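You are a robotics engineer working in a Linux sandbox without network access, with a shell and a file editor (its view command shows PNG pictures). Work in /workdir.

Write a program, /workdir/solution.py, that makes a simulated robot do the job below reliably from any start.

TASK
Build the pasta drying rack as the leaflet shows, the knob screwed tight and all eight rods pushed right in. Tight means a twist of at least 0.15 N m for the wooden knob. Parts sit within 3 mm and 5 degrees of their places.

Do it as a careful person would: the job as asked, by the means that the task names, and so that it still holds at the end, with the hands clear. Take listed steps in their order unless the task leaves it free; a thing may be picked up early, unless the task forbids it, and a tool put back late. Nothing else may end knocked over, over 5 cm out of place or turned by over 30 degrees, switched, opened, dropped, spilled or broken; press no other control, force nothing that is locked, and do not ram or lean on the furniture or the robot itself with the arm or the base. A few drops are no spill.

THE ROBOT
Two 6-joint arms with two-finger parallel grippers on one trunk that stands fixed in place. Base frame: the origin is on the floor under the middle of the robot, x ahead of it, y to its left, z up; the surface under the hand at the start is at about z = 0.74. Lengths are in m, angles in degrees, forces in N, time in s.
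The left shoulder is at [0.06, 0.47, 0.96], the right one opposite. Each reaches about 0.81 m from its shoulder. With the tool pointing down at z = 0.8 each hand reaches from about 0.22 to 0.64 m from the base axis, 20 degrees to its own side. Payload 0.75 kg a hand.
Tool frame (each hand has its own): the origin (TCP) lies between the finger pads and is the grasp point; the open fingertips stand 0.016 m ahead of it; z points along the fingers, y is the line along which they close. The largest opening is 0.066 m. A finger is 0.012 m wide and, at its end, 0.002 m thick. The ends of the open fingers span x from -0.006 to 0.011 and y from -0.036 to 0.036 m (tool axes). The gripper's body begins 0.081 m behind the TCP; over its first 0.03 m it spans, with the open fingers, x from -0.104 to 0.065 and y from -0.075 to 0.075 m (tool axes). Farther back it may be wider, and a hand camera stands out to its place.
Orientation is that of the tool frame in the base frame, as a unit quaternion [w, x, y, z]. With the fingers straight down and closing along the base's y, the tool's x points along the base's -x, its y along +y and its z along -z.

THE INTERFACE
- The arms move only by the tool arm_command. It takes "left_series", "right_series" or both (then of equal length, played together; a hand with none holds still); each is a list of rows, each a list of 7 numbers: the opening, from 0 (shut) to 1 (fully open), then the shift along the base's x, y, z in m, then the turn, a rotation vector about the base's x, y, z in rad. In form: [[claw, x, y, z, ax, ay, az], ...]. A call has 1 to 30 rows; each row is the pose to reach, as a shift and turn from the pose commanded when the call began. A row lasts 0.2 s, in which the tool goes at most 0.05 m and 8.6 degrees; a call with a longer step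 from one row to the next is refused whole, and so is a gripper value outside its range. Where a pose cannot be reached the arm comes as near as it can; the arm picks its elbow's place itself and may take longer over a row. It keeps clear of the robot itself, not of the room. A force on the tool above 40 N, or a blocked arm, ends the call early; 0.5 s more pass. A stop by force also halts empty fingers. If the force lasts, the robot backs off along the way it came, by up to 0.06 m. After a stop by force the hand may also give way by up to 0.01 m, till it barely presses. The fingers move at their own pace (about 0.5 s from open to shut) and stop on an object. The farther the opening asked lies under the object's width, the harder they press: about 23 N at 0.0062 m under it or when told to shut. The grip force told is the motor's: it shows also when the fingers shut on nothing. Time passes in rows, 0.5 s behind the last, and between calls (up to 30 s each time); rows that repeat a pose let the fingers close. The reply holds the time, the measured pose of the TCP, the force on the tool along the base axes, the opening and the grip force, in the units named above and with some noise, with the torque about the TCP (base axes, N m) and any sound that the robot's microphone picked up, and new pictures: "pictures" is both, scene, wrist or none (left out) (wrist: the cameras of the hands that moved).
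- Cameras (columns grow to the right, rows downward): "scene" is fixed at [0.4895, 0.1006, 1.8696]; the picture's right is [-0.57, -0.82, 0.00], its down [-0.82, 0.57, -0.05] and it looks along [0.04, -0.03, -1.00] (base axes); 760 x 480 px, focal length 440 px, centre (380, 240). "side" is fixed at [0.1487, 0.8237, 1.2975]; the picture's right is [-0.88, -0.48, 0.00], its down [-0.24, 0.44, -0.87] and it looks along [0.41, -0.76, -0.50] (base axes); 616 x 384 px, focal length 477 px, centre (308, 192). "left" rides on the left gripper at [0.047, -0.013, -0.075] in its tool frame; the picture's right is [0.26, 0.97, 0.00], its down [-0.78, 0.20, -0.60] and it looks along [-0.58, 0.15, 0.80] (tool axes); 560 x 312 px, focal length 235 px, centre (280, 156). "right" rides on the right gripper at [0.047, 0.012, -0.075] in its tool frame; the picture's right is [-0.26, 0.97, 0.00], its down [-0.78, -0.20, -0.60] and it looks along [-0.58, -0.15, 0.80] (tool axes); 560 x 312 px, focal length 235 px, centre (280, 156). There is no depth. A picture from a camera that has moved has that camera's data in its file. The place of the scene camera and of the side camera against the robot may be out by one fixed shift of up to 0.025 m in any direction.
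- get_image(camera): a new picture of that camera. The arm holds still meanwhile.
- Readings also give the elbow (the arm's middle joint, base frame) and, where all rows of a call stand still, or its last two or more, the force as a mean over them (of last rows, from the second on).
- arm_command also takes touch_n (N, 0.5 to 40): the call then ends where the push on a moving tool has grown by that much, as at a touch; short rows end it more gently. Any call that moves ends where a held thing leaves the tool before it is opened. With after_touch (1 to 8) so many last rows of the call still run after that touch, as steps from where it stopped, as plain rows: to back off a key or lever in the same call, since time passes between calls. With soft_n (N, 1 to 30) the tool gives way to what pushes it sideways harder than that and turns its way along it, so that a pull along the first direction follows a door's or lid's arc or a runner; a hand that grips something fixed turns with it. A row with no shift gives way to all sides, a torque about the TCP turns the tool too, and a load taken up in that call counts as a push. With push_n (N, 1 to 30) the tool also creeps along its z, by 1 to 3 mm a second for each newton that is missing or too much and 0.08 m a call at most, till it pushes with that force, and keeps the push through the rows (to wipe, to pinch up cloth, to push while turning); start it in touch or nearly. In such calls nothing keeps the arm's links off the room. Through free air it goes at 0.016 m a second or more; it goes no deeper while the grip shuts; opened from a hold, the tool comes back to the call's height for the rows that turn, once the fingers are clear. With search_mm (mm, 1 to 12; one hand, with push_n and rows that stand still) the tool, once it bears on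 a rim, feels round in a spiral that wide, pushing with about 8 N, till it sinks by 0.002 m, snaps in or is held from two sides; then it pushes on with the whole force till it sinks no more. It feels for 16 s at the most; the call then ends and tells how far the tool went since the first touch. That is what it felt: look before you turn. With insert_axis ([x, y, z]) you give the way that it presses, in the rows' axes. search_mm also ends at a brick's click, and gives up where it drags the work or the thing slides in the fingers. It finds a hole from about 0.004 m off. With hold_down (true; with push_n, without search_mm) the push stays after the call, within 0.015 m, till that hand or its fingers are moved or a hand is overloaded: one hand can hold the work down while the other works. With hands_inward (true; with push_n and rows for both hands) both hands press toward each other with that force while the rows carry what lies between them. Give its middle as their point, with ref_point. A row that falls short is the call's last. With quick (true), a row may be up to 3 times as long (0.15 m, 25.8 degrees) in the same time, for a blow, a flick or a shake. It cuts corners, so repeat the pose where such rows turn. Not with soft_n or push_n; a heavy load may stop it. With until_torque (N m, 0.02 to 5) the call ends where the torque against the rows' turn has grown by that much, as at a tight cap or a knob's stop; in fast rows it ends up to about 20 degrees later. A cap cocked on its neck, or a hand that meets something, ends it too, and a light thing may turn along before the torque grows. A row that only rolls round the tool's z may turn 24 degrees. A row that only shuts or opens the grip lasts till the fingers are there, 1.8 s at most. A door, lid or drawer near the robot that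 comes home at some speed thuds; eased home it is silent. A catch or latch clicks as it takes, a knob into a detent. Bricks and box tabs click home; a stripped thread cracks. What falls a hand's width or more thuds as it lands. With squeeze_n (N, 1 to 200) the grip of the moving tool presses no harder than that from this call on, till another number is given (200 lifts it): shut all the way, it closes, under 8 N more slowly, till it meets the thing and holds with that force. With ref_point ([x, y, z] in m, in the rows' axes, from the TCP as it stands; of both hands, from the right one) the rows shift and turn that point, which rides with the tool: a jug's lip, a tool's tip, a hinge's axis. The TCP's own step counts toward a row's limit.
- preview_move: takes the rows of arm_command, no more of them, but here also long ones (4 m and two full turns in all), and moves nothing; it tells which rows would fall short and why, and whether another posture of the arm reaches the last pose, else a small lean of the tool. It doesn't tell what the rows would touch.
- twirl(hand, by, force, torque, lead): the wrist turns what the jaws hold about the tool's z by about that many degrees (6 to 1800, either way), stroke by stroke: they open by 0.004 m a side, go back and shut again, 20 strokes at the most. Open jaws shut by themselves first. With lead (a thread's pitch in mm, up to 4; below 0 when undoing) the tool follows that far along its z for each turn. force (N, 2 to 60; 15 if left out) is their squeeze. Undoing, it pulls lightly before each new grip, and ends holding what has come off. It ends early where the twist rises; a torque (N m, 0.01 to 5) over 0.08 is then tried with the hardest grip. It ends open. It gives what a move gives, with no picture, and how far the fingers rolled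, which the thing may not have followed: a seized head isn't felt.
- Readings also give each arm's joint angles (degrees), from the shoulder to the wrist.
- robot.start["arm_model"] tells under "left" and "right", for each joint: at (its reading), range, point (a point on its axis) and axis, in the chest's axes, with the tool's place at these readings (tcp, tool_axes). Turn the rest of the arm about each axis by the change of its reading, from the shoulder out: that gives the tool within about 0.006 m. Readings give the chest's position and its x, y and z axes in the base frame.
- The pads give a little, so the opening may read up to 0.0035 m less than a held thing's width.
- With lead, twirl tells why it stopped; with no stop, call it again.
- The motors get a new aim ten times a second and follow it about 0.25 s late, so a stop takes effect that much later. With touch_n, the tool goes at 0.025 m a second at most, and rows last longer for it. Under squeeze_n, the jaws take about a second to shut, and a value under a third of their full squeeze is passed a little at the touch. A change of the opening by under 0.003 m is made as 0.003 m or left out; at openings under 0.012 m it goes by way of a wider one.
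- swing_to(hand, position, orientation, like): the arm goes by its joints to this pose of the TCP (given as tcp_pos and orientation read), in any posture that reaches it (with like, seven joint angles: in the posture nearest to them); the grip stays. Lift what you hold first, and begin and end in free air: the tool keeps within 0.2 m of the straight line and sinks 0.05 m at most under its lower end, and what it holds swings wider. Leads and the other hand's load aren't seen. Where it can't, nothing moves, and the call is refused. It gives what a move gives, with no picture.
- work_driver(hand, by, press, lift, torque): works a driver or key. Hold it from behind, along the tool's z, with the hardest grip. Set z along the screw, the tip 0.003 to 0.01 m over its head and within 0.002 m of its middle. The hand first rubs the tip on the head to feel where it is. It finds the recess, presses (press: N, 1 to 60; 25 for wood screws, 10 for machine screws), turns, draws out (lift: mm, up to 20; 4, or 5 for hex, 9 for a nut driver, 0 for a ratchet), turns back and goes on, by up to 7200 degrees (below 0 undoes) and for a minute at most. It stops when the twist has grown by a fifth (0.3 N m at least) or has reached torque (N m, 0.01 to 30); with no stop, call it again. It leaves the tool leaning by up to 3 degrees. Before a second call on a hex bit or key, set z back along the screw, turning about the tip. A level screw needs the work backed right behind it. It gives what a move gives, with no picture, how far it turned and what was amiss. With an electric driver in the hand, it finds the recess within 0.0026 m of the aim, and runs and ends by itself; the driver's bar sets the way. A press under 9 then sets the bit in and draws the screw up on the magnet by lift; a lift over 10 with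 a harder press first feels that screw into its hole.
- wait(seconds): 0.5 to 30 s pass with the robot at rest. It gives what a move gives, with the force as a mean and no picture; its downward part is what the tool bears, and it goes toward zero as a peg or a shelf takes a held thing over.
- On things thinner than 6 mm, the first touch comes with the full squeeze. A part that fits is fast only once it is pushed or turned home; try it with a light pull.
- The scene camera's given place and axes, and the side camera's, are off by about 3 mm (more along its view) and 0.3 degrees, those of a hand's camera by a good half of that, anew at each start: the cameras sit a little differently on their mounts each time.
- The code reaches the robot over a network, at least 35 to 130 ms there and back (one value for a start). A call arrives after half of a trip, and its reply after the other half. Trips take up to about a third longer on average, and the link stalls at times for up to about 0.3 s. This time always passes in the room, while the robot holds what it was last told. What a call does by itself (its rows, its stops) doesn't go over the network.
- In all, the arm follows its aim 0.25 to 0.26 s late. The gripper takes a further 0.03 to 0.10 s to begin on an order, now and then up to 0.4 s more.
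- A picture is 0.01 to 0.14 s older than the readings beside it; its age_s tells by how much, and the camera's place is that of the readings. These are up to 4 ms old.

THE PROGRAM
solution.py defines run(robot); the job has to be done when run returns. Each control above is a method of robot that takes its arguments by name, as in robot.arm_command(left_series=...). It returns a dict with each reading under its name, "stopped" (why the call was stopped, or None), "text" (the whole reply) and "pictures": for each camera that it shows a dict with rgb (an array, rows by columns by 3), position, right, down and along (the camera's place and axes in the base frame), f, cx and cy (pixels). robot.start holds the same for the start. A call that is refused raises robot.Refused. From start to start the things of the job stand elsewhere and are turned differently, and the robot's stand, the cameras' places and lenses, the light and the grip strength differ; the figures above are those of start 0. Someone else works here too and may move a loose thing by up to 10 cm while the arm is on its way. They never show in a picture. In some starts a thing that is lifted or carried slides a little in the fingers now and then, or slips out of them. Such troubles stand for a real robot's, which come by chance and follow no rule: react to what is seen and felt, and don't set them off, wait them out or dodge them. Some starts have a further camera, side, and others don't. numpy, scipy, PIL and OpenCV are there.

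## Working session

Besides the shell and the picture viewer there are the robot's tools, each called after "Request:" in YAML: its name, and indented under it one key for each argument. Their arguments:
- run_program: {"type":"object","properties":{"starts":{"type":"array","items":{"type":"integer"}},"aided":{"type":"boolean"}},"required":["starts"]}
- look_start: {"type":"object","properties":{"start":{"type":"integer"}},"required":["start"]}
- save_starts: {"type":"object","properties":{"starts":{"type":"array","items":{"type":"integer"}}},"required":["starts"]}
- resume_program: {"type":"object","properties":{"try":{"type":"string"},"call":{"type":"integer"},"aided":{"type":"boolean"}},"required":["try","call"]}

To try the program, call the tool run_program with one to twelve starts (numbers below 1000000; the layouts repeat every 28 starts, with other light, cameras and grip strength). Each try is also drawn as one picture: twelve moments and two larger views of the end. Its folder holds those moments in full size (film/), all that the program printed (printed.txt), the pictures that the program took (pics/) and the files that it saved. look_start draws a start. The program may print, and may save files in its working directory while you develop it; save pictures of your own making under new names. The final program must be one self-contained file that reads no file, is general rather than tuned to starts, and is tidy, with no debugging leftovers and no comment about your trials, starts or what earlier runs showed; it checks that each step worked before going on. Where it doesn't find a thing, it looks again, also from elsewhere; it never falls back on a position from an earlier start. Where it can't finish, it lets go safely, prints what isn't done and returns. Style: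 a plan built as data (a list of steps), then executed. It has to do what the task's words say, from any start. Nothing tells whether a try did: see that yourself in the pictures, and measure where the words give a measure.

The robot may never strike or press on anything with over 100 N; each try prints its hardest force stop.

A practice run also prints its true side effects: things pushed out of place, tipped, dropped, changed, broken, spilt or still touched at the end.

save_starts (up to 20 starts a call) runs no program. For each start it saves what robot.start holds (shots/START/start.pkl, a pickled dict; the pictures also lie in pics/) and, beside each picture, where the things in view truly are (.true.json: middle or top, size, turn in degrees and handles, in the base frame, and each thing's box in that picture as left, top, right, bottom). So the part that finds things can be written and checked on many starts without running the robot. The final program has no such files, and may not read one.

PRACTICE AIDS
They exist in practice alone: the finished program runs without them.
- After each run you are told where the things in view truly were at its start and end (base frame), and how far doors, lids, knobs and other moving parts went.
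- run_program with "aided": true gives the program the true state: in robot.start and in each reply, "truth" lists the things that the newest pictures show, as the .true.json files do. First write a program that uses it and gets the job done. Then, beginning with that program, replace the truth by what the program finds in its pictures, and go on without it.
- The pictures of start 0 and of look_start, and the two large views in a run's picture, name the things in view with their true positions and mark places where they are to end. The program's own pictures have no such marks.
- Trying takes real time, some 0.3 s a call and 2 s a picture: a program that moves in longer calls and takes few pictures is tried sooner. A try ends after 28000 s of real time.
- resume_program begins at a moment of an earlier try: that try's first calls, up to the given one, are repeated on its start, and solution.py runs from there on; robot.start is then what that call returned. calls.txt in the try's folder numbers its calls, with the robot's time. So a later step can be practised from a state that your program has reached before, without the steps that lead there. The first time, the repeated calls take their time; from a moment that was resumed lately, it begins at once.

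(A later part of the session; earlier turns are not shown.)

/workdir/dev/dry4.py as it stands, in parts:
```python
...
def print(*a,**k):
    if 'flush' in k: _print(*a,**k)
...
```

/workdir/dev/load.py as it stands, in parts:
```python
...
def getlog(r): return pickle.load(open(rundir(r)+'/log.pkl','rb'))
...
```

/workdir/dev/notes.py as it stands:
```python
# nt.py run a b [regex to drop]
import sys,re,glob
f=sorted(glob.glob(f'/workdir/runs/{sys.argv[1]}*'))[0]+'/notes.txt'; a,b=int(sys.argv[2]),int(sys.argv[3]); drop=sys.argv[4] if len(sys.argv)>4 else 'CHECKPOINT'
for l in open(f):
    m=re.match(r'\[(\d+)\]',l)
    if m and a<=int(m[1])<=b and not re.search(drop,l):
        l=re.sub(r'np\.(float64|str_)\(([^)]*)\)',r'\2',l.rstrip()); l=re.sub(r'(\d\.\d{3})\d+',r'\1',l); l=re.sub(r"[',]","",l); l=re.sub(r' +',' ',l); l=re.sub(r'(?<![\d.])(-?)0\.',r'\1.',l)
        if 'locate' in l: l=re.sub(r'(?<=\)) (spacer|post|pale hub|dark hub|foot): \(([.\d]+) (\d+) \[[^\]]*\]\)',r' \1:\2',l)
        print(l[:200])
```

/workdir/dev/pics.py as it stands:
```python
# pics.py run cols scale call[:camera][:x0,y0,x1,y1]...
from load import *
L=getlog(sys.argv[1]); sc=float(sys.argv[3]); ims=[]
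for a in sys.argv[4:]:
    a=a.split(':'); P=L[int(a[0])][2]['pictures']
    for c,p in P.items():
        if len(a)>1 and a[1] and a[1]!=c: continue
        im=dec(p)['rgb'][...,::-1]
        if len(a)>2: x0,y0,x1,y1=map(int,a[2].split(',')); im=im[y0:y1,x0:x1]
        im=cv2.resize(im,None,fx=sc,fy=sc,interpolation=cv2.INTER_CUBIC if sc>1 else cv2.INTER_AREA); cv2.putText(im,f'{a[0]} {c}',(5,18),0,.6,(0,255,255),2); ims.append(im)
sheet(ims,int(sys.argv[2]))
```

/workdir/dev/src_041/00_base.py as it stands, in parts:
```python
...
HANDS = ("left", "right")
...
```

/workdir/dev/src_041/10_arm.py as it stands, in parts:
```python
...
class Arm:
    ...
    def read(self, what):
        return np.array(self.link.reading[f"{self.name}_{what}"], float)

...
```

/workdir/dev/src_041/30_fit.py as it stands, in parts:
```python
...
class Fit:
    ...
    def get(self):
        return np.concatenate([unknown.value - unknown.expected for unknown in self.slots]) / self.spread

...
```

```bash
cd /workdir; sed -n 1,255p dev/src/10_arm.py | awk '/^class Arm/{f=1} /^STIFF|^SLACK|^FRIC/{print} f' | cut -c1-130 | grep -v "note(\|servo_log("
```

```text
STIFFNESS = np.array([160, 265, 300, 70, 130, 20])
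class Arm:
    """One arm, moved in true coordinates: its joints' zero errors, sag and friction are allowed for."""

    def __init__(self, link, hand):
        self.link, self.name = link, hand
        self.chain = Chain(link.reading, hand)
        self.zero = np.zeros(6)
        self.shift = np.zeros(3)
        self.trim = {1: np.zeros(6), -1: np.zeros(6)}
        self.command = self.read_pose()
        self.grip = 1.0
        self.force = np.zeros(3)
        self.aim = self.q

    def read(self, what):
        return np.array(self.link.reading[f"{self.name}_{what}"], float)

    def read_q(self):
        q = self.read("joint angles")[MOVING_JOINTS] * DEG
        place = self.read("tcp_pos")
        J = self.chain.jacobian(q, place)[:3]
        return q + J.T @ np.linalg.solve(J @ J.T + 0.01 * np.eye(3), place - self.chain.pose(q).p)

    def read_pose(self):
        return self.chain.pose(self.read_q())

    @property
    def q(self):
        return self.read_q() + self.zero

    @property
    def pose(self):
        return self.tool(self.q)

    @property
    def target(self):
        return self.tool(self.aim)

    @property
    def opening(self):
        return float(self.read("opening"))

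    def tool(self, q):
        return self.chain.pose(q).shifted(self.shift)

    def correct(self, errors):
        """Takes in newly found errors of the joints' zeros and of the arm's place."""
        self.zero, self.aim, self.shift = self.zero + errors[:6], self.aim + errors[:6], self.shift + errors[6:]

    def rest(self):
        """Takes where the arm is as where it should be."""
        self.force, self.aim = np.zeros(3), self.q
        pose, like = self.chain.pose(self.lead(self.aim, np.zeros(6))), np.insert(self.read_q() / DEG, 2, 0.0)
        x, y, z, w = Rotation.from_matrix(pose.R).as_quat().tolist()
        try:
            self.link.call("swing_to", hand=self.name, position=pose.p.tolist(), orientation=[w, x, y, z],
                           like=like.tolist())
            self.command = pose
        except Trouble:
            self.command = self.read_pose()

    def posture(self, pose):
        return self.chain.posture(pose.shifted(-self.shift))

    def solve(self, pose):
        q = self.posture(pose)
        if q is None:
            raise Trouble(f"the {self.name} hand cannot reach there")
        return q

    def lead(self, q, way):
        """The joint command that brings the joints to q when they come in the given directions."""
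        sag, band = self.chain.slack(q)
        trim = np.where(way > 0, self.trim[1], np.where(way < 0, self.trim[-1], (self.trim[1] + self.trim[-1]) / 2))
        strain = self.force @ self.chain.jacobian(q, self.chain.pose(q).p)[:3] / STIFFNESS if self.force.any() else 0
        return q - self.zero - sag + way * band + trim + strain

    def play(self, rows, **options):
        """Plays rows with this hand; gives why they were stopped, or None."""
        return self.link.call("arm_command", **{self.name + "_series": rows}, **options)["stopped"]

    def send(self, commands, **options):
        """Plays joint commands as rows, in as many calls as they need; tells whether a torque ended them."""
        rows, last = [], self.command
        for pose in map(self.chain.pose, commands):
            step = last.step_to(pose)
            rolling = norm(step[:3]) < 1e-6 and norm(step[3:5]) < 1e-6
            count = int(max(norm(step[:3]) / 0.048, norm(step[3:]) / ((23 if rolling else 8.3) * DEG))) + 1
            rows += [last.towards(pose, (i + 1) / count) for i in range(count)]
            last = pose
        while rows:
            part, rows = rows[:30], rows[30:]
            series = [[self.grip, *(pose.p - self.command.p), *rotvec(pose.R @ self.command.R.T)] for pose in part]
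            stop = self.play(np.array(series).tolist(), **options)
            self.command = part[-1]
            if stop:
                self.rest()
                if "torque" in stop and options:
                    return True
                raise Trouble(f"the {self.name} arm was {stop}")
        return False

    def follow(self, path, free=True):
        """Goes through the true joint angles of the path and comes to rest inside the friction band."""
        commands, way, last = [], np.zeros(6), self.q if free else self.aim
        turned = last
        for q in path:
            ahead = np.where(np.abs(q - last) > 0.03 * DEG, np.sign(q - last), way)
            turned, way, last = np.where(ahead == way, turned, last), ahead, q
            commands.append(self.lead(q, way))
        self.aim = path[-1]
        self.send(commands + commands[-1:] * 2 + [self.lead(self.aim, np.zeros(6))])
        miss = np.clip(self.aim - self.q, -0.5 * DEG, 0.5 * DEG) * free * (np.abs(self.aim - turned) > 0.7 * DEG)
        for side in (1, -1):
            self.trim[side] = np.clip(self.trim[side] + 0.4 * miss * (way == side), -0.7 * DEG, 0.7 * DEG)

    def line(self, pose, pace):
        """Joint angles along the straight way to the pose."""
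        begin = self.target
        step = begin.step_to(pose)
        count = int(max(norm(step[:3]) / pace, norm(step[3:]) / (pace * 5))) + 1
        path = [self.solve(begin.towards(pose, (i + 1) / count)) for i in range(count)]
        if np.abs(np.diff([self.aim] + path, axis=0)).max() > 45 * DEG:
            raise Trouble(f"the {self.name} arm cannot go straight there")
        return path

    def glide(self, pose, pace=0.01):
        self.force = np.zeros(3)
        self.follow(self.line(pose, pace))

    def press(self, pose, force=(0, 0, 0), pace=0.003):
        """Glides while in touch with something, leaning on it with the force."""
        self.force = np.array(force, float)
        self.follow(self.line(pose, pace), free=False)

    def settle(self, pose, within, way=None, point=(0, 0, 0), tries=4):
        """Comes to the pose along the way, with a new run-up while the tool's point ends too far to the side."""
        level = way is not None and abs(way[2]) < 0.5
        run_up = -0.015 * pose.R[:, 2] if way is None else 0.008 * UP - 0.015 * way
        run_up *= next((share for share in (1, 0.6) if self.posture(pose.shifted(share * run_up)) is not None), 0.3)
        way = pose.R[:, 2] if way is None else way
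        for attempt in range(tries):
            if attempt or norm(self.target.p - pose.p) < 0.008:
                if level:
                    self.glide(self.target.shifted(-0.019 * way))
                self.glide(pose.shifted(run_up))
            self.glide(pose, 0.005)
            miss = self.pose(point) - pose(point)
            if norm(np.cross(miss, way)) < within and abs(miss @ way) < 2.5 * within:
                break

    def roll(self, angle, pace, **options):
        """Turns the last joint alone to the angle; tells whether a torque ended the turn."""
        way = np.r_[np.zeros(5), np.sign(angle - self.aim[5])]
        angles = np.linspace(self.aim[5], angle, int(abs(angle - self.aim[5]) / pace) + 2)[1:]
        path = [np.r_[self.aim[:5], each] for each in angles]
        self.aim = path[-1]
        return self.send([self.lead(q, way) for q in path], **options)

    def set_opening(self, width):
        self.grip = float(np.clip(width / FULL_OPENING, 0, 1))
        if self.play([[self.grip, 0, 0, 0, 0, 0, 0]] * 2):
            self.rest()


class Link:
    """The robot, with its newest readings."""

    def __init__(self, robot):
        self.robot = robot
        self.reading = dict(robot.start)

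    def call(self, control, **arguments):
        try:
            reply = getattr(self.robot, control)(**arguments)
        except self.robot.Refused as refusal:
            raise Trouble(f"{control} was refused: {refusal}") from None
        self.reading.update(reply)
        return reply
```

```bash
cd /workdir; grep -n "STEP\|TROUBLE" runs/041_start300/notes.txt | cut -c1-110 | head -12; python3 dev/notes.py 041_start300 0 400 'CHECKPOINT|settle|vantage|review|survey|locate' | awk '/STEP stand the post/{f=1} f' | cut -c1-170 | head -70
```

```text
2:[0] STEP find the parts 0.0 0
28:[42] STEP bring the foot within reach 147.4 35
70:[91] STEP stand the post in the foot 271.9 45
95:[126] TROUBLE the post and its place are not both to be seen 
162:[251] STEP slide the pale hub onto the post 595.5 73
194:[298] STEP slide the spacer onto the post 675.8 82
222:[339] STEP slide the dark hub onto the post 749.3 88
247:[382] STEP set the knob on the post 824.0 96
278:[429] TROUBLE the post has been moved 
288:[446] TROUBLE the knob and its place are not both to be seen 
298:[464] TROUBLE the knob and its place are not both to be seen 
301:[471] TROUBLE the right arm was stopped in row 18 (right hand): the force on the tool passed its limit at 
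[91] STEP stand the post in the foot 271.9 45
[92] fetch post .0 left [ . -4.59 154.55] 35
[110] closed post 23.1 32.3 [ .29 -1.36 -1.71] ([.687 .383 .886] -83.0 1)
[126] TROUBLE the post and its place are not both to be seen
[135] search scene [(foot 1.82 [.416 .097 .74])]
[135] search scene [(foot 1.09 [.416 .097 .74])]
[135] search scene [(foot 1.09 [.416 .097 .74])]
[138] search right [(foot 1.71 [.416 .1 .74])]
[139] drag right [[.416 .1] [.404 .096] [.392 .093] [.379 .089] [.367 .086] [.355 .082] [.343 .079] [.331 .075] [.319 .072]] []
[152] dragged [.4 .09 .78] [-6.83 2.26 2.85] ([.395 .094 .752] 117.0 0)
[153] dragged [.39 .09 .78] [-1.24 1.93 2.22] ([.389 .091 .752] 115.0 0)
[154] dragged [.38 .09 .78] [-6.17 .57 2.27] ([.373 .085 .752] 114.0 0)
[155] dragged [.37 .08 .78] [-7.91 .75 1.97] ([.359 .082 .752] 113.0 0)
[156] dragged [.35 .08 .78] [-3.13 1.65 1.53] ([.352 .079 .752] 112.0 0)
[157] dragged [.34 .08 .78] [-6.51 1.31 1.49] ([.337 .075 .752] 110.0 0)
[158] dragged [.33 .07 .78] [-6.66 1.38 1.34] ([.325 .072 .752] 109.0 0)
[159] dragged [.32 .07 .78] [-5.67 .83 2.23] ([.315 .067 .752] 108.0 0)
[180] misfit 25.1 4.0 .9 44 ([.316 .069 .923] 110.0 1) ([.316 .069 .923] 110.0 1)
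[187] misfit 3.7 5.0 .5 23 ([.316 .071 .902] 109.0 1) ([.316 .071 .902] 109.0 1)
[195] misfit 3.3 3.6 .4 22 ([.316 .07 .902] 109.0 1) ([.316 .07 .902] 109.0 1)
[203] misfit 4.9 4.1 .4 24 ([.317 .069 .903] 109.0 1) ([.317 .069 .903] 109.0 1)
[210] enter 1 True .5 2.1 .6 ([.315 .068 .899] 109.0 1)
[211] enter 2 True .3 2.4 1.9 ([.314 .068 .899] 107.0 1)
[212] enter 3 True .6 2.6 .8 ([.314 .068 .899] 110.0 1)
[213] enter 4 True .4 2.4 2.5 ([.315 .069 .899] 111.0 1)
[214] enter 5 True .4 2.5 1.9 ([.314 .068 .899] 107.0 1)
[215] enter 6 True .4 2.6 .8 ([.314 .069 .899] 109.0 1)
[225] misfit 24.1 1.8 .8 43 ([.312 .07 .921] -71.0 1) ([.312 .07 .921] -71.0 1)
[232] misfit 4.2 1.9 .3 23 ([.311 .069 .902] -72.0 0) ([.311 .069 .902] -72.0 0)
[240] misfit 3.7 1.2 .2 23 ([.311 .069 .901] -71.0 0) ([.311 .069 .901] -71.0 0)
[241] enter 1 True -8.0 2.3 .3 ([.314 .068 .889] -72.0 0)
[244] entered True -9.7 2.7 1.0 ([.313 .068 .888] -71.0 0)
[246] pushed 5 [1.26 2.37 .77] ([.314 .068 .88] -72.0 0)
[251] shortfall post [. .26 .25] True ([.314 .067 .88] -71.0 0) ([.314 .067 .752] 108.0 0)
[251] STEP slide the pale hub onto the post 595.5 73
[252] fetch pale hub .1 right [ . 5.66 21.88] 45
[266] closed pale hub 59.5 33.1 [-.28 1.65 -.01] ([.326 -.138 .753] -85.0 0)
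[274] misfit 23.2 3.3 .9 94 ([.312 .065 1.035] -71.0 1) ([.314 .067 .88] -71.0 0)
[279] misfit 4.9 1.2 .3 76 ([.314 .066 1.017] -71.0 0) ([.314 .067 .88] -71.0 0)
[287] misfit 4.5 1.0 .3 75 ([.314 .067 1.017] -71.0 0) ([.314 .067 .88] -71.0 0)
[288] enter 1 True -9.3 .3 .4 ([.314 .068 1.003] -71.0 0)
[291] entered True -10.2 1.2 .4 ([.314 .067 1.003] -71.0 0)
[293] pushed 5 [.26 .16 .04] ([.314 .067 .942] -71.0 0)
[298] shortfall pale hub [-.67 .08 .85] True ([.314 .067 .942] -71.0 0) ([.314 .067 .88] -71.0 0)
[298] STEP slide the spacer onto the post 675.8 82
[299] fetch spacer 1.3 left [-5.14 -. 22.69] 40
[308] closed spacer 27.0 32.4 [ .11 .51 -.82] ([.433 -.038 .751] -24.0 0)
[317] misfit 27.0 3.9 .4 72 ([.312 .069 1.039] 109.0 0) ([.314 .067 .88] -71.0 0)
[324] misfit 2.5 1.5 .6 48 ([.315 .065 1.014] 109.0 0) ([.314 .067 .88] -71.0 0)
[328] misfit 5.6 .6 .3 51 ([.314 .066 1.015] 108.0 1) ([.314 .067 .88] -71.0 0)
[329] enter 1 True -9.6 1.2 .5 ([.314 .067 1.0] 109.0 0)
[332] entered True -10.9 .9 1.2 ([.314 .067 1.0] 109.0 0)
[334] pushed 5 [.26 .5 .27] ([.314 .067 .966] 110.0 0)
[339] shortfall spacer [.48 .14 .39] True ([.315 .066 .966] 108.0 0) ([.315 .067 .88] -72.0 0)
[339] STEP slide the dark hub onto the post 749.3 88
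[340] fetch dark hub 1.7 left [ . -5.65 21.89] 45
[355] closed dark hub 59.3 33.1 [ .24 -.26 .83] ([.766 .533 .753] 119.0 0)
[364] misfit 21.0 1.8 .4 44 ([.314 .066 1.034] 63.0 0) ([.314 .067 .88] -72.0 0)
[371] misfit 2.7 .8 .7 26 ([.313 .067 1.015] 63.0 0) ([.314 .067 .88] -72.0 0)
[372] enter 1 True -11.0 1.8 .4 ([.313 .069 1.002] 63.0 0)
[375] entered True -11.1 .3 .8 ([.313 .068 1.002] 63.0 0)
[377] pushed 5 [.27 .7 .17] ([.313 .068 .99] 64.0 0)
[382] shortfall dark hub [-.07 .35 .1 ] True ([.314 .067 .99] 64.0 0) ([.314 .067 .88] -71.0 0)
[382] STEP set the knob on the post 824.0 96
[383] fetch knob 1.5 right [-.88 3.9 26.43] 30
[397] closed knob 30.4 33.5 [ .21 -.77 .76] ([.673 -.315 .756] -82.0 0)
```

```bash
cd /workdir; python3 dev/notes.py 041_start300 397 447 'CHECKPOINT|vantage|review|survey' | cut -c1-200; cat > /tmp/b.py <<'E'
exec(open('/workdir/dev/load.py').read())
L=getlog(sys.argv[1]); R={}
for i,(n,k,r) in enumerate(L[:int(sys.argv[3])]):
    R.update(r)
    if i<int(sys.argv[2]): continue
    t={x['name'][-4:]:(x['centre'],x['tilt']) for x in r.get('truth') or [] if x['name'] in sys.argv[4:]}
    h=k.get('camera') or k.get('hand') or [x for x in k if 'series' in x][0][:-7]
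    print(i,n[:3],h[0],len(k.get(h+'_series',[])) or '',R[h+'_tcp_pos'] if h in HANDS else '',np.round(R[h+'_ft_force']).tolist() if h in HANDS else '',t if n=='get_image' else '')
E
python3 /tmp/b.py 041_start300 400 430 'square post' 'wooden knob' | cut -c1-170
```

```text
[397] closed knob 30.4 33.5 [ .21 -.77 .76] ([.673 -.315 .756] -82.0 0)
[399] locate [right] 1.0 {knob: (.75 86 [.7 .6 -.2 -.2 .0 -.1])}
[405] locate [right left] 1 {knob: (.72 111 [.1 .0 -.1 .4 -.1 .6]) dark hub:.71 spacer:.63 pale hub:.85 post:.64 foot:0}
[405] misfit 21.1 2.6 .4 27 ([.313 .066 1.051] -44.0 0) ([.314 .067 .88] -71.0 0)
[410] settle 2 [-.28 -.29 .08]
[412] locate [right left] 1 {knob: (.77 116 [.1 -.0 -.1 .3 .1 .7]) dark hub:.71 spacer:.71 pale hub:.85 post:.73 foot:0}
[412] misfit 4.0 .3 .3 10 ([.314 .068 1.034] -44.0 0) ([.314 .067 .88] -71.0 0)
[413] enter 1 True .3 2.5 .8 ([.314 .07 1.031] -43.0 1)
[414] enter 2 True .2 2.2 .7 ([.313 .07 1.031] -45.0 1)
[415] enter 3 True .4 1.0 1.0 ([.314 .067 1.031] -43.0 1)
[416] enter 4 True .4 1.2 .6 ([.313 .069 1.031] -41.0 0)
[417] enter 5 True .5 1.7 .9 ([.312 .069 1.031] -44.0 1)
[418] enter 6 True -1.5 1.0 .5 ([.314 .067 1.029] -43.0 0)
[427] locate [right left left] 1 {knob: (.64 133 [.1 .0 -.1 -.3 -.4 -.9]) dark hub:.27 spacer:.09 pale hub:.33 post:.1 foot:0}
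[427] locate [right left left] 4 {knob: (.5 106 [.0 .0 -.1 -.3 -.4 -.7]) dark hub:.21 spacer:.19 pale hub:.37 post:.19 foot:.28}
[427] locate [right left left] 9 {knob: (.63 134 [.0 .0 -.1 -.8 -.5 -1.8]) dark hub:.14 spacer:.19 pale hub:.28 post:.17 foot:.0}
[429] locate [right left] 1 {knob: (.58 94 [.1 .0 -.1 .0 -.4 -.3]) dark hub:.29 spacer:.07 pale hub:.37 post:.08 foot:.37}
[429] locate [right left] 4 {knob: (.59 94 [.1 -.1 -.1 2.0 -.4 3.2]) dark hub:.23 spacer:.35 pale hub:.49 post:.36 foot:0}
[429] locate [right left] 9 {knob: (.58 97 [-.1 .2 -.0 -6.8 -.4 -12.0]) dark hub:.24 spacer:.42 pale hub:.52 post:.24 foot:0}
[429] TROUBLE the post has been moved
[444] locate [right left] 1 {knob: (.69 103 [.0 .0 -.1 -.2 -.1 -.4]) dark hub:.2 spacer:.27 pale hub:.16 post:.31 foot:0}
[444] locate [right left] 4 {knob: (.69 105 [.1 .0 -.1 -.5 -.1 -.8]) dark hub:.19 spacer:.08 pale hub:.17 post:.5 foot:0}
[444] locate [right left] 9 {knob: (.63 93 [-.1 .2 -.0 -6.9 -.2 -12.1]) dark hub:.17 spacer:.3 pale hub:.23 post:.09 foot:0}
[446] locate [right left] 1 {knob: (.72 108 [.0 .0 -.1 -.5 -.2 -.6]) dark hub:.18 spacer:.18 pale hub:.13 post:.27 foot:0}
[446] locate [right left] 4 {knob: (.69 103 [.1 .0 -.1 -.5 -.2 -.9]) dark hub:.19 spacer:.06 pale hub:.22 post:.45 foot:0}
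[446] locate [right left] 9 {knob: (.63 96 [.0 .0 -.1 -.8 -.2 -1.2]) dark hub:.23 spacer:.19 pale hub:.12 post:.42 foot:0}
[446] TROUBLE the knob and its place are not both to be seen
400 arm l 2 [0.2756, 0.0771, 1.0357] [0.0, -0.0, -1.0] 
401 get l  [0.2756, 0.0771, 1.0357] [0.0, -0.0, -1.0] {'post': ([0.314, 0.067, 0.88], 0), 'knob': ([0.673, -0.316, 0.806], 0)}
402 arm l 10 [0.211, 0.0956, 1.0385] [0.0, -3.0, -1.0] 
403 arm r 21 [0.3174, 0.0525, 1.0627] [4.0, 10.0, 5.0] 
404 get r  [0.3174, 0.0525, 1.0627] [4.0, 10.0, 5.0] {'post': ([0.314, 0.067, 0.88], 0), 'knob': ([0.313, 0.066, 1.051], 0)}
405 get l  [0.2109, 0.0956, 1.0387] [-0.0, -2.0, -2.0] {'post': ([0.314, 0.067, 0.88], 0), 'knob': ([0.313, 0.066, 1.051], 0)}
406 arm r 7 [0.3176, 0.056, 1.0448] [-2.0, -2.0, -2.0] 
407 arm r 6 [0.3192, 0.0539, 1.0688] [-1.0, -5.0, -4.0] 
408 arm r 8 [0.3162, 0.0551, 1.0467] [-6.0, -10.0, -7.0] 
409 arm r 6 [0.3183, 0.0551, 1.0675] [4.0, 7.0, 2.0] 
410 arm r 8 [0.3181, 0.0547, 1.0457] [2.0, 2.0, 0.0] 
411 get r  [0.3181, 0.0547, 1.0457] [2.0, 2.0, 0.0] {'post': ([0.314, 0.067, 0.88], 0), 'knob': ([0.314, 0.068, 1.034], 0)}
412 get l  [0.2109, 0.0954, 1.0393] [-0.0, -2.0, -2.0] {'post': ([0.314, 0.067, 0.88], 0), 'knob': ([0.314, 0.068, 1.034], 0)}
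413 arm r 8 [0.3182, 0.0572, 1.0419] [-1.0, -1.0, 1.0] 
414 arm r 7 [0.3177, 0.0568, 1.0416] [0.0, 1.0, 4.0] 
415 arm r 7 [0.3186, 0.0538, 1.0419] [4.0, 9.0, 9.0] 
416 arm r 7 [0.3178, 0.056, 1.0422] [-2.0, -2.0, 2.0] 
417 arm r 10 [0.317, 0.0558, 1.0418] [-0.0, -1.0, 3.0] 
418 arm r 7 [0.3188, 0.0541, 1.0401] [3.0, 6.0, 5.0] 
419 arm r 7 [0.3186, 0.0559, 1.0363] [-1.0, -2.0, -0.0] 
420 arm r 13 [0.3181, 0.0554, 1.0578] [-5.0, -10.0, -10.0] 
421 get l  [0.2107, 0.0956, 1.0398] [-0.0, -1.0, -2.0] {'post': ([0.314, 0.067, 0.902], 0), 'knob': ([0.314, 0.068, 1.046], 0)}
422 arm l 2 [0.2107, 0.0956, 1.0399] [-0.0, -2.0, -1.0] 
423 get l  [0.2107, 0.0956, 1.0399] [-0.0, -2.0, -1.0] {'post': ([0.314, 0.067, 0.902], 0), 'knob': ([0.314, 0.068, 1.047], 0)}
424 arm l 30 [0.289, 0.1551, 1.0699] [-2.0, -1.0, -4.0] 
425 arm r 4 [0.3163, 0.056, 1.0608] [0.0, 2.0, -2.0] 
426 get r  [0.3163, 0.056, 1.0608] [0.0, 2.0, -2.0] {'post': ([0.312, 0.069, 0.905], 0), 'knob': ([0.312, 0.069, 1.049], 0)}
427 get l  [0.2891, 0.155, 1.0703] [-0.0, -1.0, -2.0] {'post': ([0.312, 0.069, 0.905], 0), 'knob': ([0.312, 0.069, 1.049], 0)}
428 get r  [0.3163, 0.056, 1.0608] [0.0, 2.0, -2.0] {'post': ([0.313, 0.069, 0.905], 0), 'knob': ([0.313, 0.069, 1.05], 0)}
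429 get l  [0.2891, 0.155, 1.0703] [-0.0, -1.0, -2.0] {'post': ([0.313, 0.069, 0.905], 0), 'knob': ([0.313, 0.069, 1.05], 0)}
```

```bash
cd /workdir; python3 dev/notes.py 041_start314 0 2000 'CHECKPOINT|vantage|review|survey|settle|locate|search|ends|gauge' | awk '/STEP push rod 1 into the dark/{f=1} f' | cut -c1-175 | head -36; grep INJECT runs/041_start*/notes.txt | sed 's/np.int64//g' | cut -c10-80
```

```text
[590] STEP push rod 1 into the dark hub 1147.2 159
[590] uncover rod 7 (pale hub 3)
[603] closed rod 6 10.8 28.9 [ .4 .65 -.41] ([.285 -.111 .938] -83.0 93)
[604] put down rod 6 [ .46 -.33 .76] 90 ([.245 -.11 .939] -85.0 92)
[611] lasting {rod 6: 5 rod 5: 5 rod 7: 0 rod 3: 5 rod 2: 5}
[611] fetch rod 7 2.8 right [-17.5 . 25. ] 0
[620] closed rod 7 8.9 29.0 [-1.28 -.06 .39] ([.262 -.101 .761] -91.0 101)
[634] misfit 1.8 3.2 8.3 19 ([.276 -.123 .948] -65.0 94) ([.387 -.108 .88] -178.0 2)
[643] misfit 12.3 .6 1.2 29 ([.257 -.11 .948] -80.0 93) ([.384 -.108 .88] -178.0 0)
[646] misfit 4.4 .9 .4 21 ([.264 -.112 .948] -80.0 92) ([.384 -.108 .88] -178.0 0)
[649] enter 0 True -3.9 .5 -.6 1.0 ([.28 -.111 .947] -81.0 92) ([.388 -.108 .88] -178.0 2)
[652] pushed [-.01 .54 .83] .6 ([.293 -.111 .945] -81.0 92) ([.388 -.108 .88] -178.0 2)
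[657] shortfall rod 7 [.37 .29 3.17] True ([.286 -.112 .938] -95.0 87) ([.384 -.108 .942] 1.0 0)
[657] lasting {rod 3: 4 rod 2: 4 rod 6: 4 rod 5: 4}
[657] fetch rod 3 1.9 left [-8.33 . 27.74] 20
[660] rest rest 1 [.9 3.5 -.1 .0 .0 -.0] {rod 3: .9 rod 2: .92}
[667] closed rod 3 10.5 29.0 [.51 .08 1.12] ([.364 .111 .76] -76.0 90)
[677] misfit 27.0 4.6 2.1 44 ([.481 -.005 .989] 137.0 90) ([.384 -.108 .88] -178.0 0)
[686] misfit 4.0 1.7 .3 21 ([.465 -.022 .995] 133.0 87) ([.384 -.108 .88] -178.0 0)
[694] misfit 5.2 .2 .5 22 ([.466 -.021 .997] 133.0 87) ([.384 -.108 .88] -178.0 0)
[697] enter 0 True -12.3 .9 -.5 -8.5 ([.452 -.033 .995] 132.0 86) ([.382 -.108 .88] -178.0 1)
[700] pushed [.42 .94 .28] 1.6 ([.443 -.046 .995] 134.0 87) ([.38 -.113 .881] -178.0 3)
[705] shortfall rod 3 [1.88 .12 2.03] True ([.451 -.037 .987] 139.0 92) ([.384 -.108 .99] -133.0 0)
[705] STEP push rod 2 into the dark hub 1395.4 200
[705] TAKE OUT (dark hub 0)
[720] closed rod 3 10.8 28.8 [-.4 -1.06 .37] ([.45 -.035 .987] 139.0 92)
[720] TROUBLE the right hand cannot reach there
[729] put down rod 3 [ .46 -.3 .76] 90 ([.284 -.519 1.095] 33.0 28)
[735] TROUBLE the rod 3 has to be held in another way
[743] fetch rod 2 1.1 left [-8.33 . 27.74] 20
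[747] rest rest 1 [.1 .8 .1 -.0 -.0 .2] {rod 2: .87}
[752] closed rod 2 10.5 28.7 [.45 1.38 .41] ([.355 .148 .76] -75.0 90)
[764] TROUBLE the rod 2 and its place are not both to be seen
[767] put down rod 2 [.34 .19 .76] 90 ([.479 -.006 .989] 136.0 88)
[777] fetch rod 2 .9 left [-7.8 -. 21. ] 30
[781] rest rest 1 [.4 -.7 .0 -.0 -.0 .7] {rod 2: .86}
start296/notes.txt:[0] INJECT {'n': 0, 'at': (4), 'out': None}
start297/notes.txt:[0] INJECT {'n': 0, 'at': (7), 'out': (5)}
start298/notes.txt:[0] INJECT {'n': 0, 'at': (8), 'out': (5)}
start299/notes.txt:[0] INJECT {'n': 0, 'at': (5), 'out': (4)}
start300/notes.txt:[0] INJECT {'n': 0, 'at': (5), 'out': (5)}
start301/notes.txt:[0] INJECT {'n': 0, 'at': (7), 'out': None}
start302/notes.txt:[0] INJECT {'n': 0, 'at': (6), 'out': None}
start303/notes.txt:[0] INJECT {'n': 0, 'at': (7), 'out': (7)}
start304/notes.txt:[0] INJECT {'n': 0, 'at': (8), 'out': (5)}
start314/notes.txt:[0] INJECT {'n': 0, 'at': (4), 'out': (5)}
start316/notes.txt:[0] INJECT {'n': 0, 'at': (6), 'out': (7)}
start321/notes.txt:[0] INJECT {'n': 0, 'at': (8), 'out': (7)}
```

```bash
cd /workdir; python3 dev/notes.py 041_start321 0 2000 'CHECKPOINT|vantage|review|survey|settle|gauge|lasting' | awk '/DROPPED/{f=1} f' | cut -c1-150 | head -20; echo; python3 dev/notes.py 041_start297 0 2000 'CHECKPOINT|vantage|review|survey|settle|gauge|lasting|locate|ends|misfit|pushed|enter' | awk '/TAKE OUT/{f=1} f' | cut -c1-150 | head -64
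```

```text
[810] DROPPED rod 4 [.44 .04 .99] ([.353 .017 .939] 16.0 93)
[810] TROUBLE dropped
[821] search scene [(rod 1.37 [.441 .036 .76])]
[821] search scene [(rod 1.24 [.722 .403 .746])]
[821] search scene [(rod .98 [.684 -.308 .746])]
[824] search right [(rod 1.39 [.426 .061 .746])]
[824] fetch rod 4 2.8 right [-15.88 . -30.66] 45
[827] locate [right] 1.5 {rod 4: (.12 6 [-3.2 -.9 -.3 -.0 -.0 .0])}
[827] locate [right] 4 {rod 4: (.44 21 [-17.0 1.1 12.2 9.9 2.9 .2])}
[827] TROUBLE the rod 4 is not where it was
[835] search scene [(rod 1.37 [.441 .036 .76])]
[835] search scene [(rod 1.21 [.723 .405 .746])]
[835] search scene [(rod .97 [.683 -.307 .746])]
[838] search right [(rod 1.35 [.424 .068 .746])]
[838] fetch rod 4 3.8 right [-16.68 . -30.14] 40
[841] locate [right] 1.5 {rod 4: (.19 15 [-1.1 -.2 .4 .1 .0 .9])}
[841] locate [right] 4 {rod 4: (.47 22 [-16.9 1.4 12.8 9.7 2.9 -.8])}
[841] TROUBLE the rod 4 is not where it was
[849] search scene [(rod 1.37 [.441 .036 .76])]
[849] search scene [(rod 1.25 [.723 .405 .746])]

[624] TAKE OUT (dark hub 0)
[639] closed rod 6 10.4 33.5 [-.12 -.29 -.16] ([.296 .171 .987] -166.0 92)
[640] put down rod 6 [.5 .33 .76] 90 ([.285 .211 .986] -166.0 92)
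[645] fetch rod 6 .1 left [ -7.13 4.12 -23.61] 10
[648] rest rest 2 [1.2 1.6 1.0 -.2 .0 .2] {rod 5: .81 rod 6: .71}
[653] closed rod 6 10.7 32.9 [ .13 1.29 -.4 ] ([.5 .321 .76] -90.0 90)
[659] STOP arm_command stopped in row 5 (left hand): the held thing left the tool; the commanded pose is now the measured one
[660] TROUBLE the left arm was stopped in row 5 (left hand): the held thing left the tool; the commanded pose is now the measured one
[670] search scene [(rod 1.58 [.522 .306 .76])]
[670] search scene [(rod .99 [.221 .204 .746])]
[670] search scene [(rod .92 [.645 .594 .746])]
[672] search left [(rod 1.6 [.535 .303 .76])]
[672] fetch rod 6 .8 left [-8.35 . -2.74] 20
[675] rest rest 2 [-.6 -2.2 .2 .0 -.0 -.0] {rod 5: .4 rod 6: .61}
[680] closed rod 6 10.4 32.6 [-.13 .44 -.55] ([.518 .299 .765] -87.0 90)
[721] TROUBLE the rod 6 is not in its place
[729] search scene [(rod 1.38 [.457 .069 .746])]
[729] search scene [(rod 1.36 [.222 .204 .746])]
[729] search scene [(rod 1.05 [.403 .247 .746])]
[731] search left [(rod .35 [.417 .061 .746])]
[734] search left [(rod .32 [.22 .167 .746])]
[736] search left [(rod .77 [.365 .27 .746])]
[738] search left [(rod .76 [.438 .324 .76])]
[740] search left [(rod .83 [.601 .326 .746])]
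[742] search left [(rod .9 [.592 .375 .746])]
[744] search right [(rod .91 [.441 -.315 .76])]
[747] search left [(rod .76 [.881 .151 .746])]
[749] search left [(rod .56 [.769 .447 .746])]
[751] search right [(rod .77 [.703 -.274 .746])]
[754] search right [(rod .94 [.591 -.396 .746])]
[756] search right [(rod .67 [.704 -.278 .746])]
[756] uncover rod 6 (pale hub 3)
[773] closed rod 2 10.7 32.4 [-.1 -1.42 2. ] ([.407 .027 .939] -120.0 87)
[774] put down rod 2 [.5 .37 .76] 90 ([.443 .008 .94] -119.0 88)
[780] fetch rod 6 11.2 left [-17.5 . 25. ] 0
[783] TROUBLE the rod 6 is not where it was
[794] search scene [(rod .94 [.642 .594 .746])]
[794] search scene [(rod .8 [.733 -.021 .746])]
[794] search scene [(rod .91 [.466 -.284 .76])]
[796] search left [(rod .44 [.639 .613 .746])]
[798] search right [(rod 1.14 [.463 -.279 .76])]
[800] search left [(rod .75 [.584 -.097 .746])]
[802] search left [(rod .9 [.598 .343 .746])]
[804] search right [(rod .91 [.586 -.083 .746])]
[807] search left [(rod .71 [.867 .158 .746])]
[809] search right [(rod .79 [.703 -.277 .746])]
[812] search left [(rod .84 [.365 .236 .746])]
[814] search left [(rod .6 [.884 .53 .746])]
[817] search right [(rod .92 [.59 -.424 .746])]
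[819] search right [(rod .63 [.705 -.28 .746])]
[819] fetch rod 6 .6 right [-7.32 . 4.59] 35
[822] rest rest 1 [-.6 -1.7 .2 -.0 .0 .1] {rod 6: .12 rod 4: .66 rod 3: .89}
[827] closed rod 6 10.7 33.2 [ .82 .42 -.36] ([.459 -.284 .76] -126.0 90)
[856] shortfall rod 6 [8.64 .12 2.09] True ([.407 .027 .94] -116.0 92) ([.322 .076 .942] 150.0 0)
[862] shortfall rod 6 [.68 .26 2.01] True ([.407 .027 .94] -116.0 92) ([.322 .076 .942] 150.0 0)
[862] fetch rod 2 1.3 left [ -7.13 -4.12 -26.39] 10
[865] rest rest 2 [.5 1.8 -.4 .0 .0 -.3] {rod 5: .95 rod 2: .77}
[870] closed rod 2 10.7 32.7 [-.37 .08 .6 ] ([.503 .36 .76] 90.0 90)
[937] shortfall rod 2 [.92 .3 1.18] True ([.297 .17 .988] -164.0 92) ([.322 .075 .99] -165.0 0)
[937] fetch rod 3 .9 right [-8.23 -. 23.61] 10
[941] rest rest 1 [-.2 -.2 .1 .0 -.0 -.1] {rod 4: .96 rod 3: .1}
[941] TROUBLE the rod 3 is not where it was
[950] search scene [(rod .93 [.645 .594 .746])]
[950] search scene [(rod .92 [.486 .053 .746])]
```

```bash
cd /workdir/dev; python3 pics.py 041_start297 3 0.8 729::200,120,560,360 736 812
```

```text
(no output)
```

View /workdir/pics/m1.png

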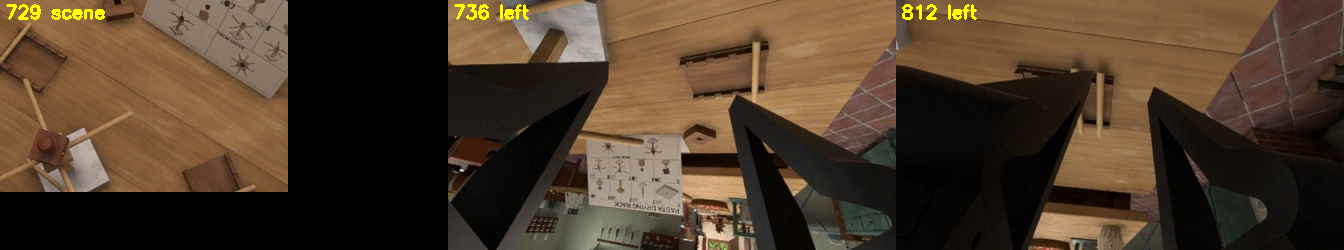

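```bash
cd /workdir; python3 dev/notes.py 041_start297 672 722 'CHECKPOINT|vantage|review|survey|settle|lasting' | cut -c1-165 | head -40
```

```text
[672] search left [(rod 1.6 [.535 .303 .76])]
[672] fetch rod 6 .8 left [-8.35 . -2.74] 20
[675] rest rest 2 [-.6 -2.2 .2 .0 -.0 -.0] {rod 5: .4 rod 6: .61}
[675] locate [left] 1.5 {rod 6: (.75 74 [-1.8 2.2 -.3 -.1 3.2 .7]) rod 5: (.93 62 [.0 -3.1 -.3 -.0 -.0 -.2])}
[675] ends rod 6 1 .0 False
[677] locate [left] 1.5 {rod 6: (.72 72 [.3 .3 1.4 .0 .5 .1]) rod 5: (.88 41 [.0 -2.7 -.3 .0 .0 -.1])}
[677] ends rod 6 3 .6 False
[679] locate [left] .7 {rod 6: (.65 66 [.4 .1 1.4 .1 -.3 .3]) rod 5: (.89 23 [.0 -1.9 -.9 -.0 .0 -.1])}
[680] closed rod 6 10.4 32.6 [-.13 .44 -.55] ([.518 .299 .765] -87.0 90)
[682] locate [left] 1.0 {rod 6: (.65 35 [-.2 -.3 .1 .0 -.2 .2])}
[682] locate [left] 4.0 {rod 6: (.65 35 [-1.5 -.2 .7 .0 .1 .1])}
[689] locate [left right] 1 {rod 6: (.63 67 [-.8 .1 -1.3 -.1 -1.7 -.3]) dark hub:.76 pale hub:.7 spacer:.87 knob: (.64 49 [-.1 -.1 .4 -.1 -3.0 -.0]) post:.95 foot:.7
[689] locate [left right] 4 {rod 6: (.59 67 [-6.2 .2 .7 -.1 -1.3 -.4]) dark hub:.76 pale hub:.64 spacer:.87 knob: (.62 48 [-.1 .1 .3 -.4 -2.5 -.0]) post:.91 foot:.76
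[689] locate [left right] 9 {rod 6: (.65 70 [-.2 -.0 -2.1 .0 -2.9 .0]) dark hub:.76 pale hub:.64 spacer:.87 knob: (.65 50 [-.2 -.0 .3 .1 -3.1 -.0]) post:.95 foot:.75
[689] ends rod 6 -15 5.5 False
[689] misfit 24.7 3.8 4.3 42 ([.281 .226 .988] -165.0 93) ([.322 .075 .88] -120.0 0)
[698] locate [left right left] 1 {rod 6: (.61 114 [-1.0 -.0 1.1 -.0 .3 .0]) dark hub:.74 pale hub:.64 spacer:.84 knob: (.67 89 [-.0 .0 -.0 -.4 .4 -.0]) post:.93 foot
[698] locate [left right left] 4 {rod 6: (.68 112 [11.5 -.1 -3.7 .1 -.7 .2]) dark hub:.75 pale hub:.67 spacer:.82 knob: (.66 91 [-.1 .1 -.2 -.5 -.2 -.0]) post:.94 fo
[698] locate [left right left] 9 {rod 6: (.6 105 [8.0 .1 -.5 .0 -.9 -.0]) dark hub:.75 pale hub:.62 spacer:.83 knob: (.67 91 [-.1 .1 -.4 -.7 -.2 -.0]) post:.94 foot:
[698] misfit 2.7 .9 .5 20 ([.284 .205 .998] -166.0 89) ([.322 .075 .88] -120.0 0)
[701] locate [left right] 2.0 {rod 6: (.65 74 [-.0 .2 -.0 -.1 -.0 -.3]) dark hub:.75 pale hub:.7 spacer:.83 knob: (.69 74 [.1 .1 -.1 -.6 -.6 .0]) post:.92 foot:.87}
[701] locate [left right] 4.0 {rod 6: (.66 75 [-.0 .0 -.0 .1 -3.4 .3]) dark hub:.74 pale hub:.65 spacer:.85 knob: (.69 74 [.2 .0 -.2 -.4 -.4 .0]) post:.93 foot:.88}
[701] enter 0 True -17.0 3.0 3.1 -10.1 ([.289 .185 .997] -166.0 89) ([.322 .075 .88] -120.0 0)
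[704] locate [left right] 2.0 {rod 6: (.7 81 [.0 -.2 -.0 .1 -3.4 .4]) dark hub:.69 pale hub:.61 spacer:.86 knob: (.63 65 [-.0 .1 .7 2.4 .1 -.0]) post:.92 foot:.85}
[704] pushed [.72 5.45 3.05] .2 ([.292 .175 .996] -167.0 89) ([.323 .07 .881] -120.0 3)
[709] locate [left right] 2.0 {rod 6: (.15 25 [-.1 -.0 -.1 .3 2.0 .0]) dark hub:.78 pale hub:.6 spacer:.76 knob: (.69 71 [-.1 -.1 -.1 -1.7 -.3 -.0]) post:.9 foot:.61
[709] locate [left right] 6.0 {rod 6: (.14 23 [-.0 .0 -.1 -1.7 2.3 .0]) dark hub:.78 pale hub:.6 spacer:.76 knob: (.68 71 [-.1 -.2 -.3 -1.7 -.4 -.0]) post:.9 foot:.6
[715] locate [left] 2.0 {rod 6: (.23 27 [-.0 -.0 -.5 .7 2.4 .0]) dark hub:.78 pale hub:.56 spacer:.29 knob: (.65 49 [-.0 -.0 -.9 -1.0 1.3 -.0]) post:.95 foot:.83}
[715] locate [left] 6.0 {rod 6: (.2 24 [-.0 .0 -.1 .7 2.4 .0]) dark hub:.78 pale hub:.57 spacer:.04 knob: (.65 50 [.0 -.1 -.9 -1.1 1.3 -.0]) post:.92 foot:.84}
[721] locate [right] 2.0 {rod 6: (.33 36 [-.0 -.0 -.5 .2 1.8 .0]) dark hub:.69 pale hub:.65 spacer:.75 knob: (.75 33 [.0 -.2 -1.0 -2.0 4.3 -.0]) post:0 foot:0}
[721] locate [right] 6.0 {rod 6: (.32 35 [-.0 -.0 -4.1 .3 1.7 .0]) dark hub:.68 pale hub:.65 spacer:.76 knob: (.62 20 [-.0 -.3 -1.7 -.8 -.5 -.0]) post:0 foot:0}
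[721] TROUBLE the rod 6 is not in its place
```

```bash
cd /workdir; cat > /tmp/c.py <<'E'
import re,glob,numpy as np
A=[];E=[]
for f in sorted(glob.glob('runs/0[34][01679]_*/notes.txt')):
    if int(f[5:8])<36: continue
    L=open(f).read().split('\n'); last=None
    for l in L:
        m=re.match(r'\[(\d+)\] pushed \[\s*(\S+)\s+(\S+)\s+([^\]\s]+)\s*\] (\S+)',l)
        if m: last=(f[5:17],int(m[1]),float(m[2]),float(m[3]),float(m[4]))
        m=re.match(r'\[(\d+)\] ends (rod \d) (\S+) (\S+) (\S+)',l)
        if m and abs(int(m[3]))>=5 and float(m[4])>2.5: E.append((f[5:17],int(m[1]),int(m[3]),float(m[4]),m[5]))
        if last and ('shortfall rod' in l or 'not in its place' in l or 'eased' in l):
            A.append((*last,'shortfall' in l)); last=None
a=np.array([x[3] for x in A if x[5]]); print(len(a),np.percentile(a,[50,90,99,100]))
print([x for x in A if x[3]>2.5 or not x[5]]); print(E)
E
python3 /tmp/c.py
```

```text
485 [0.6    1.286  2.1924 4.03  ]
[('036_start242', 965, 14.64, 4.1, 6.45, False), ('036_start245', 811, -33.35, 2.82, 4.74, False), ('037_start257', 859, -1.13, 4.03, 3.95, True), ('037_start258', 703, 2.1, 2.52, 0.79, True), ('039_start272', 818, -1.52, 3.22, 0.34, True), ('041_start297', 704, 0.72, 5.45, 3.05, False)]
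[('036_start236', 740, 17, 10.3, 'True'), ('036_start242', 813, 39, 4.4, 'False'), ('036_start242', 850, -9, 2.8, 'False'), ('036_start243', 561, 12, 5.9, 'True'), ('036_start244', 753, 10, 3.3, 'False'), ('037_start249', 447, -19, 3.1, 'False'), ('037_start249', 449, -27, 3.0, 'False'), ('037_start249', 546, -8, 11.2, 'True'), ('037_start249', 633, 6, 6.4, 'True'), ('037_start254', 490, -29, 5.4, 'False'), ('037_start254', 525, -29, 30.3, 'True'), ('037_start254', 717, -30, 18.8, 'True'), ('037_start254', 816, -18, 12.4, 'True'), ('037_start254', 963, -18, 25.7, 'True'), ('037_start258', 419, 9, 2.9, 'False'), ('037_start259', 717, 12, 11.0, 'True'), ('039_start272', 505, 6, 4.7, 'True'), ('039_start272', 797, 9, 15.4, 'True'), ('039_start275', 715, -13, 2.8, 'False'), ('039_start281', 578, 8, 4.9, 'True'), ('040_start288', 468, -5, 3.4, 'False'), ('040_start293', 610, 21, 2.6, 'False'), ('041_start296', 774, 10, 9.8, 'True'), ('041_start296', 839, 9, 5.7, 'True'), ('041_start297', 689, -15, 5.5, 'False'), ('041_start297', 1054, -14, 2.6, 'False'), ('041_start297', 1115, -39, 3.0, 'False'), ('041_start297', 1119, -40, 4.0, 'False'), ('041_start301', 777, 27, 7.4, 'False'), ('041_start314', 634, 25, 29.1, 'True')]
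```

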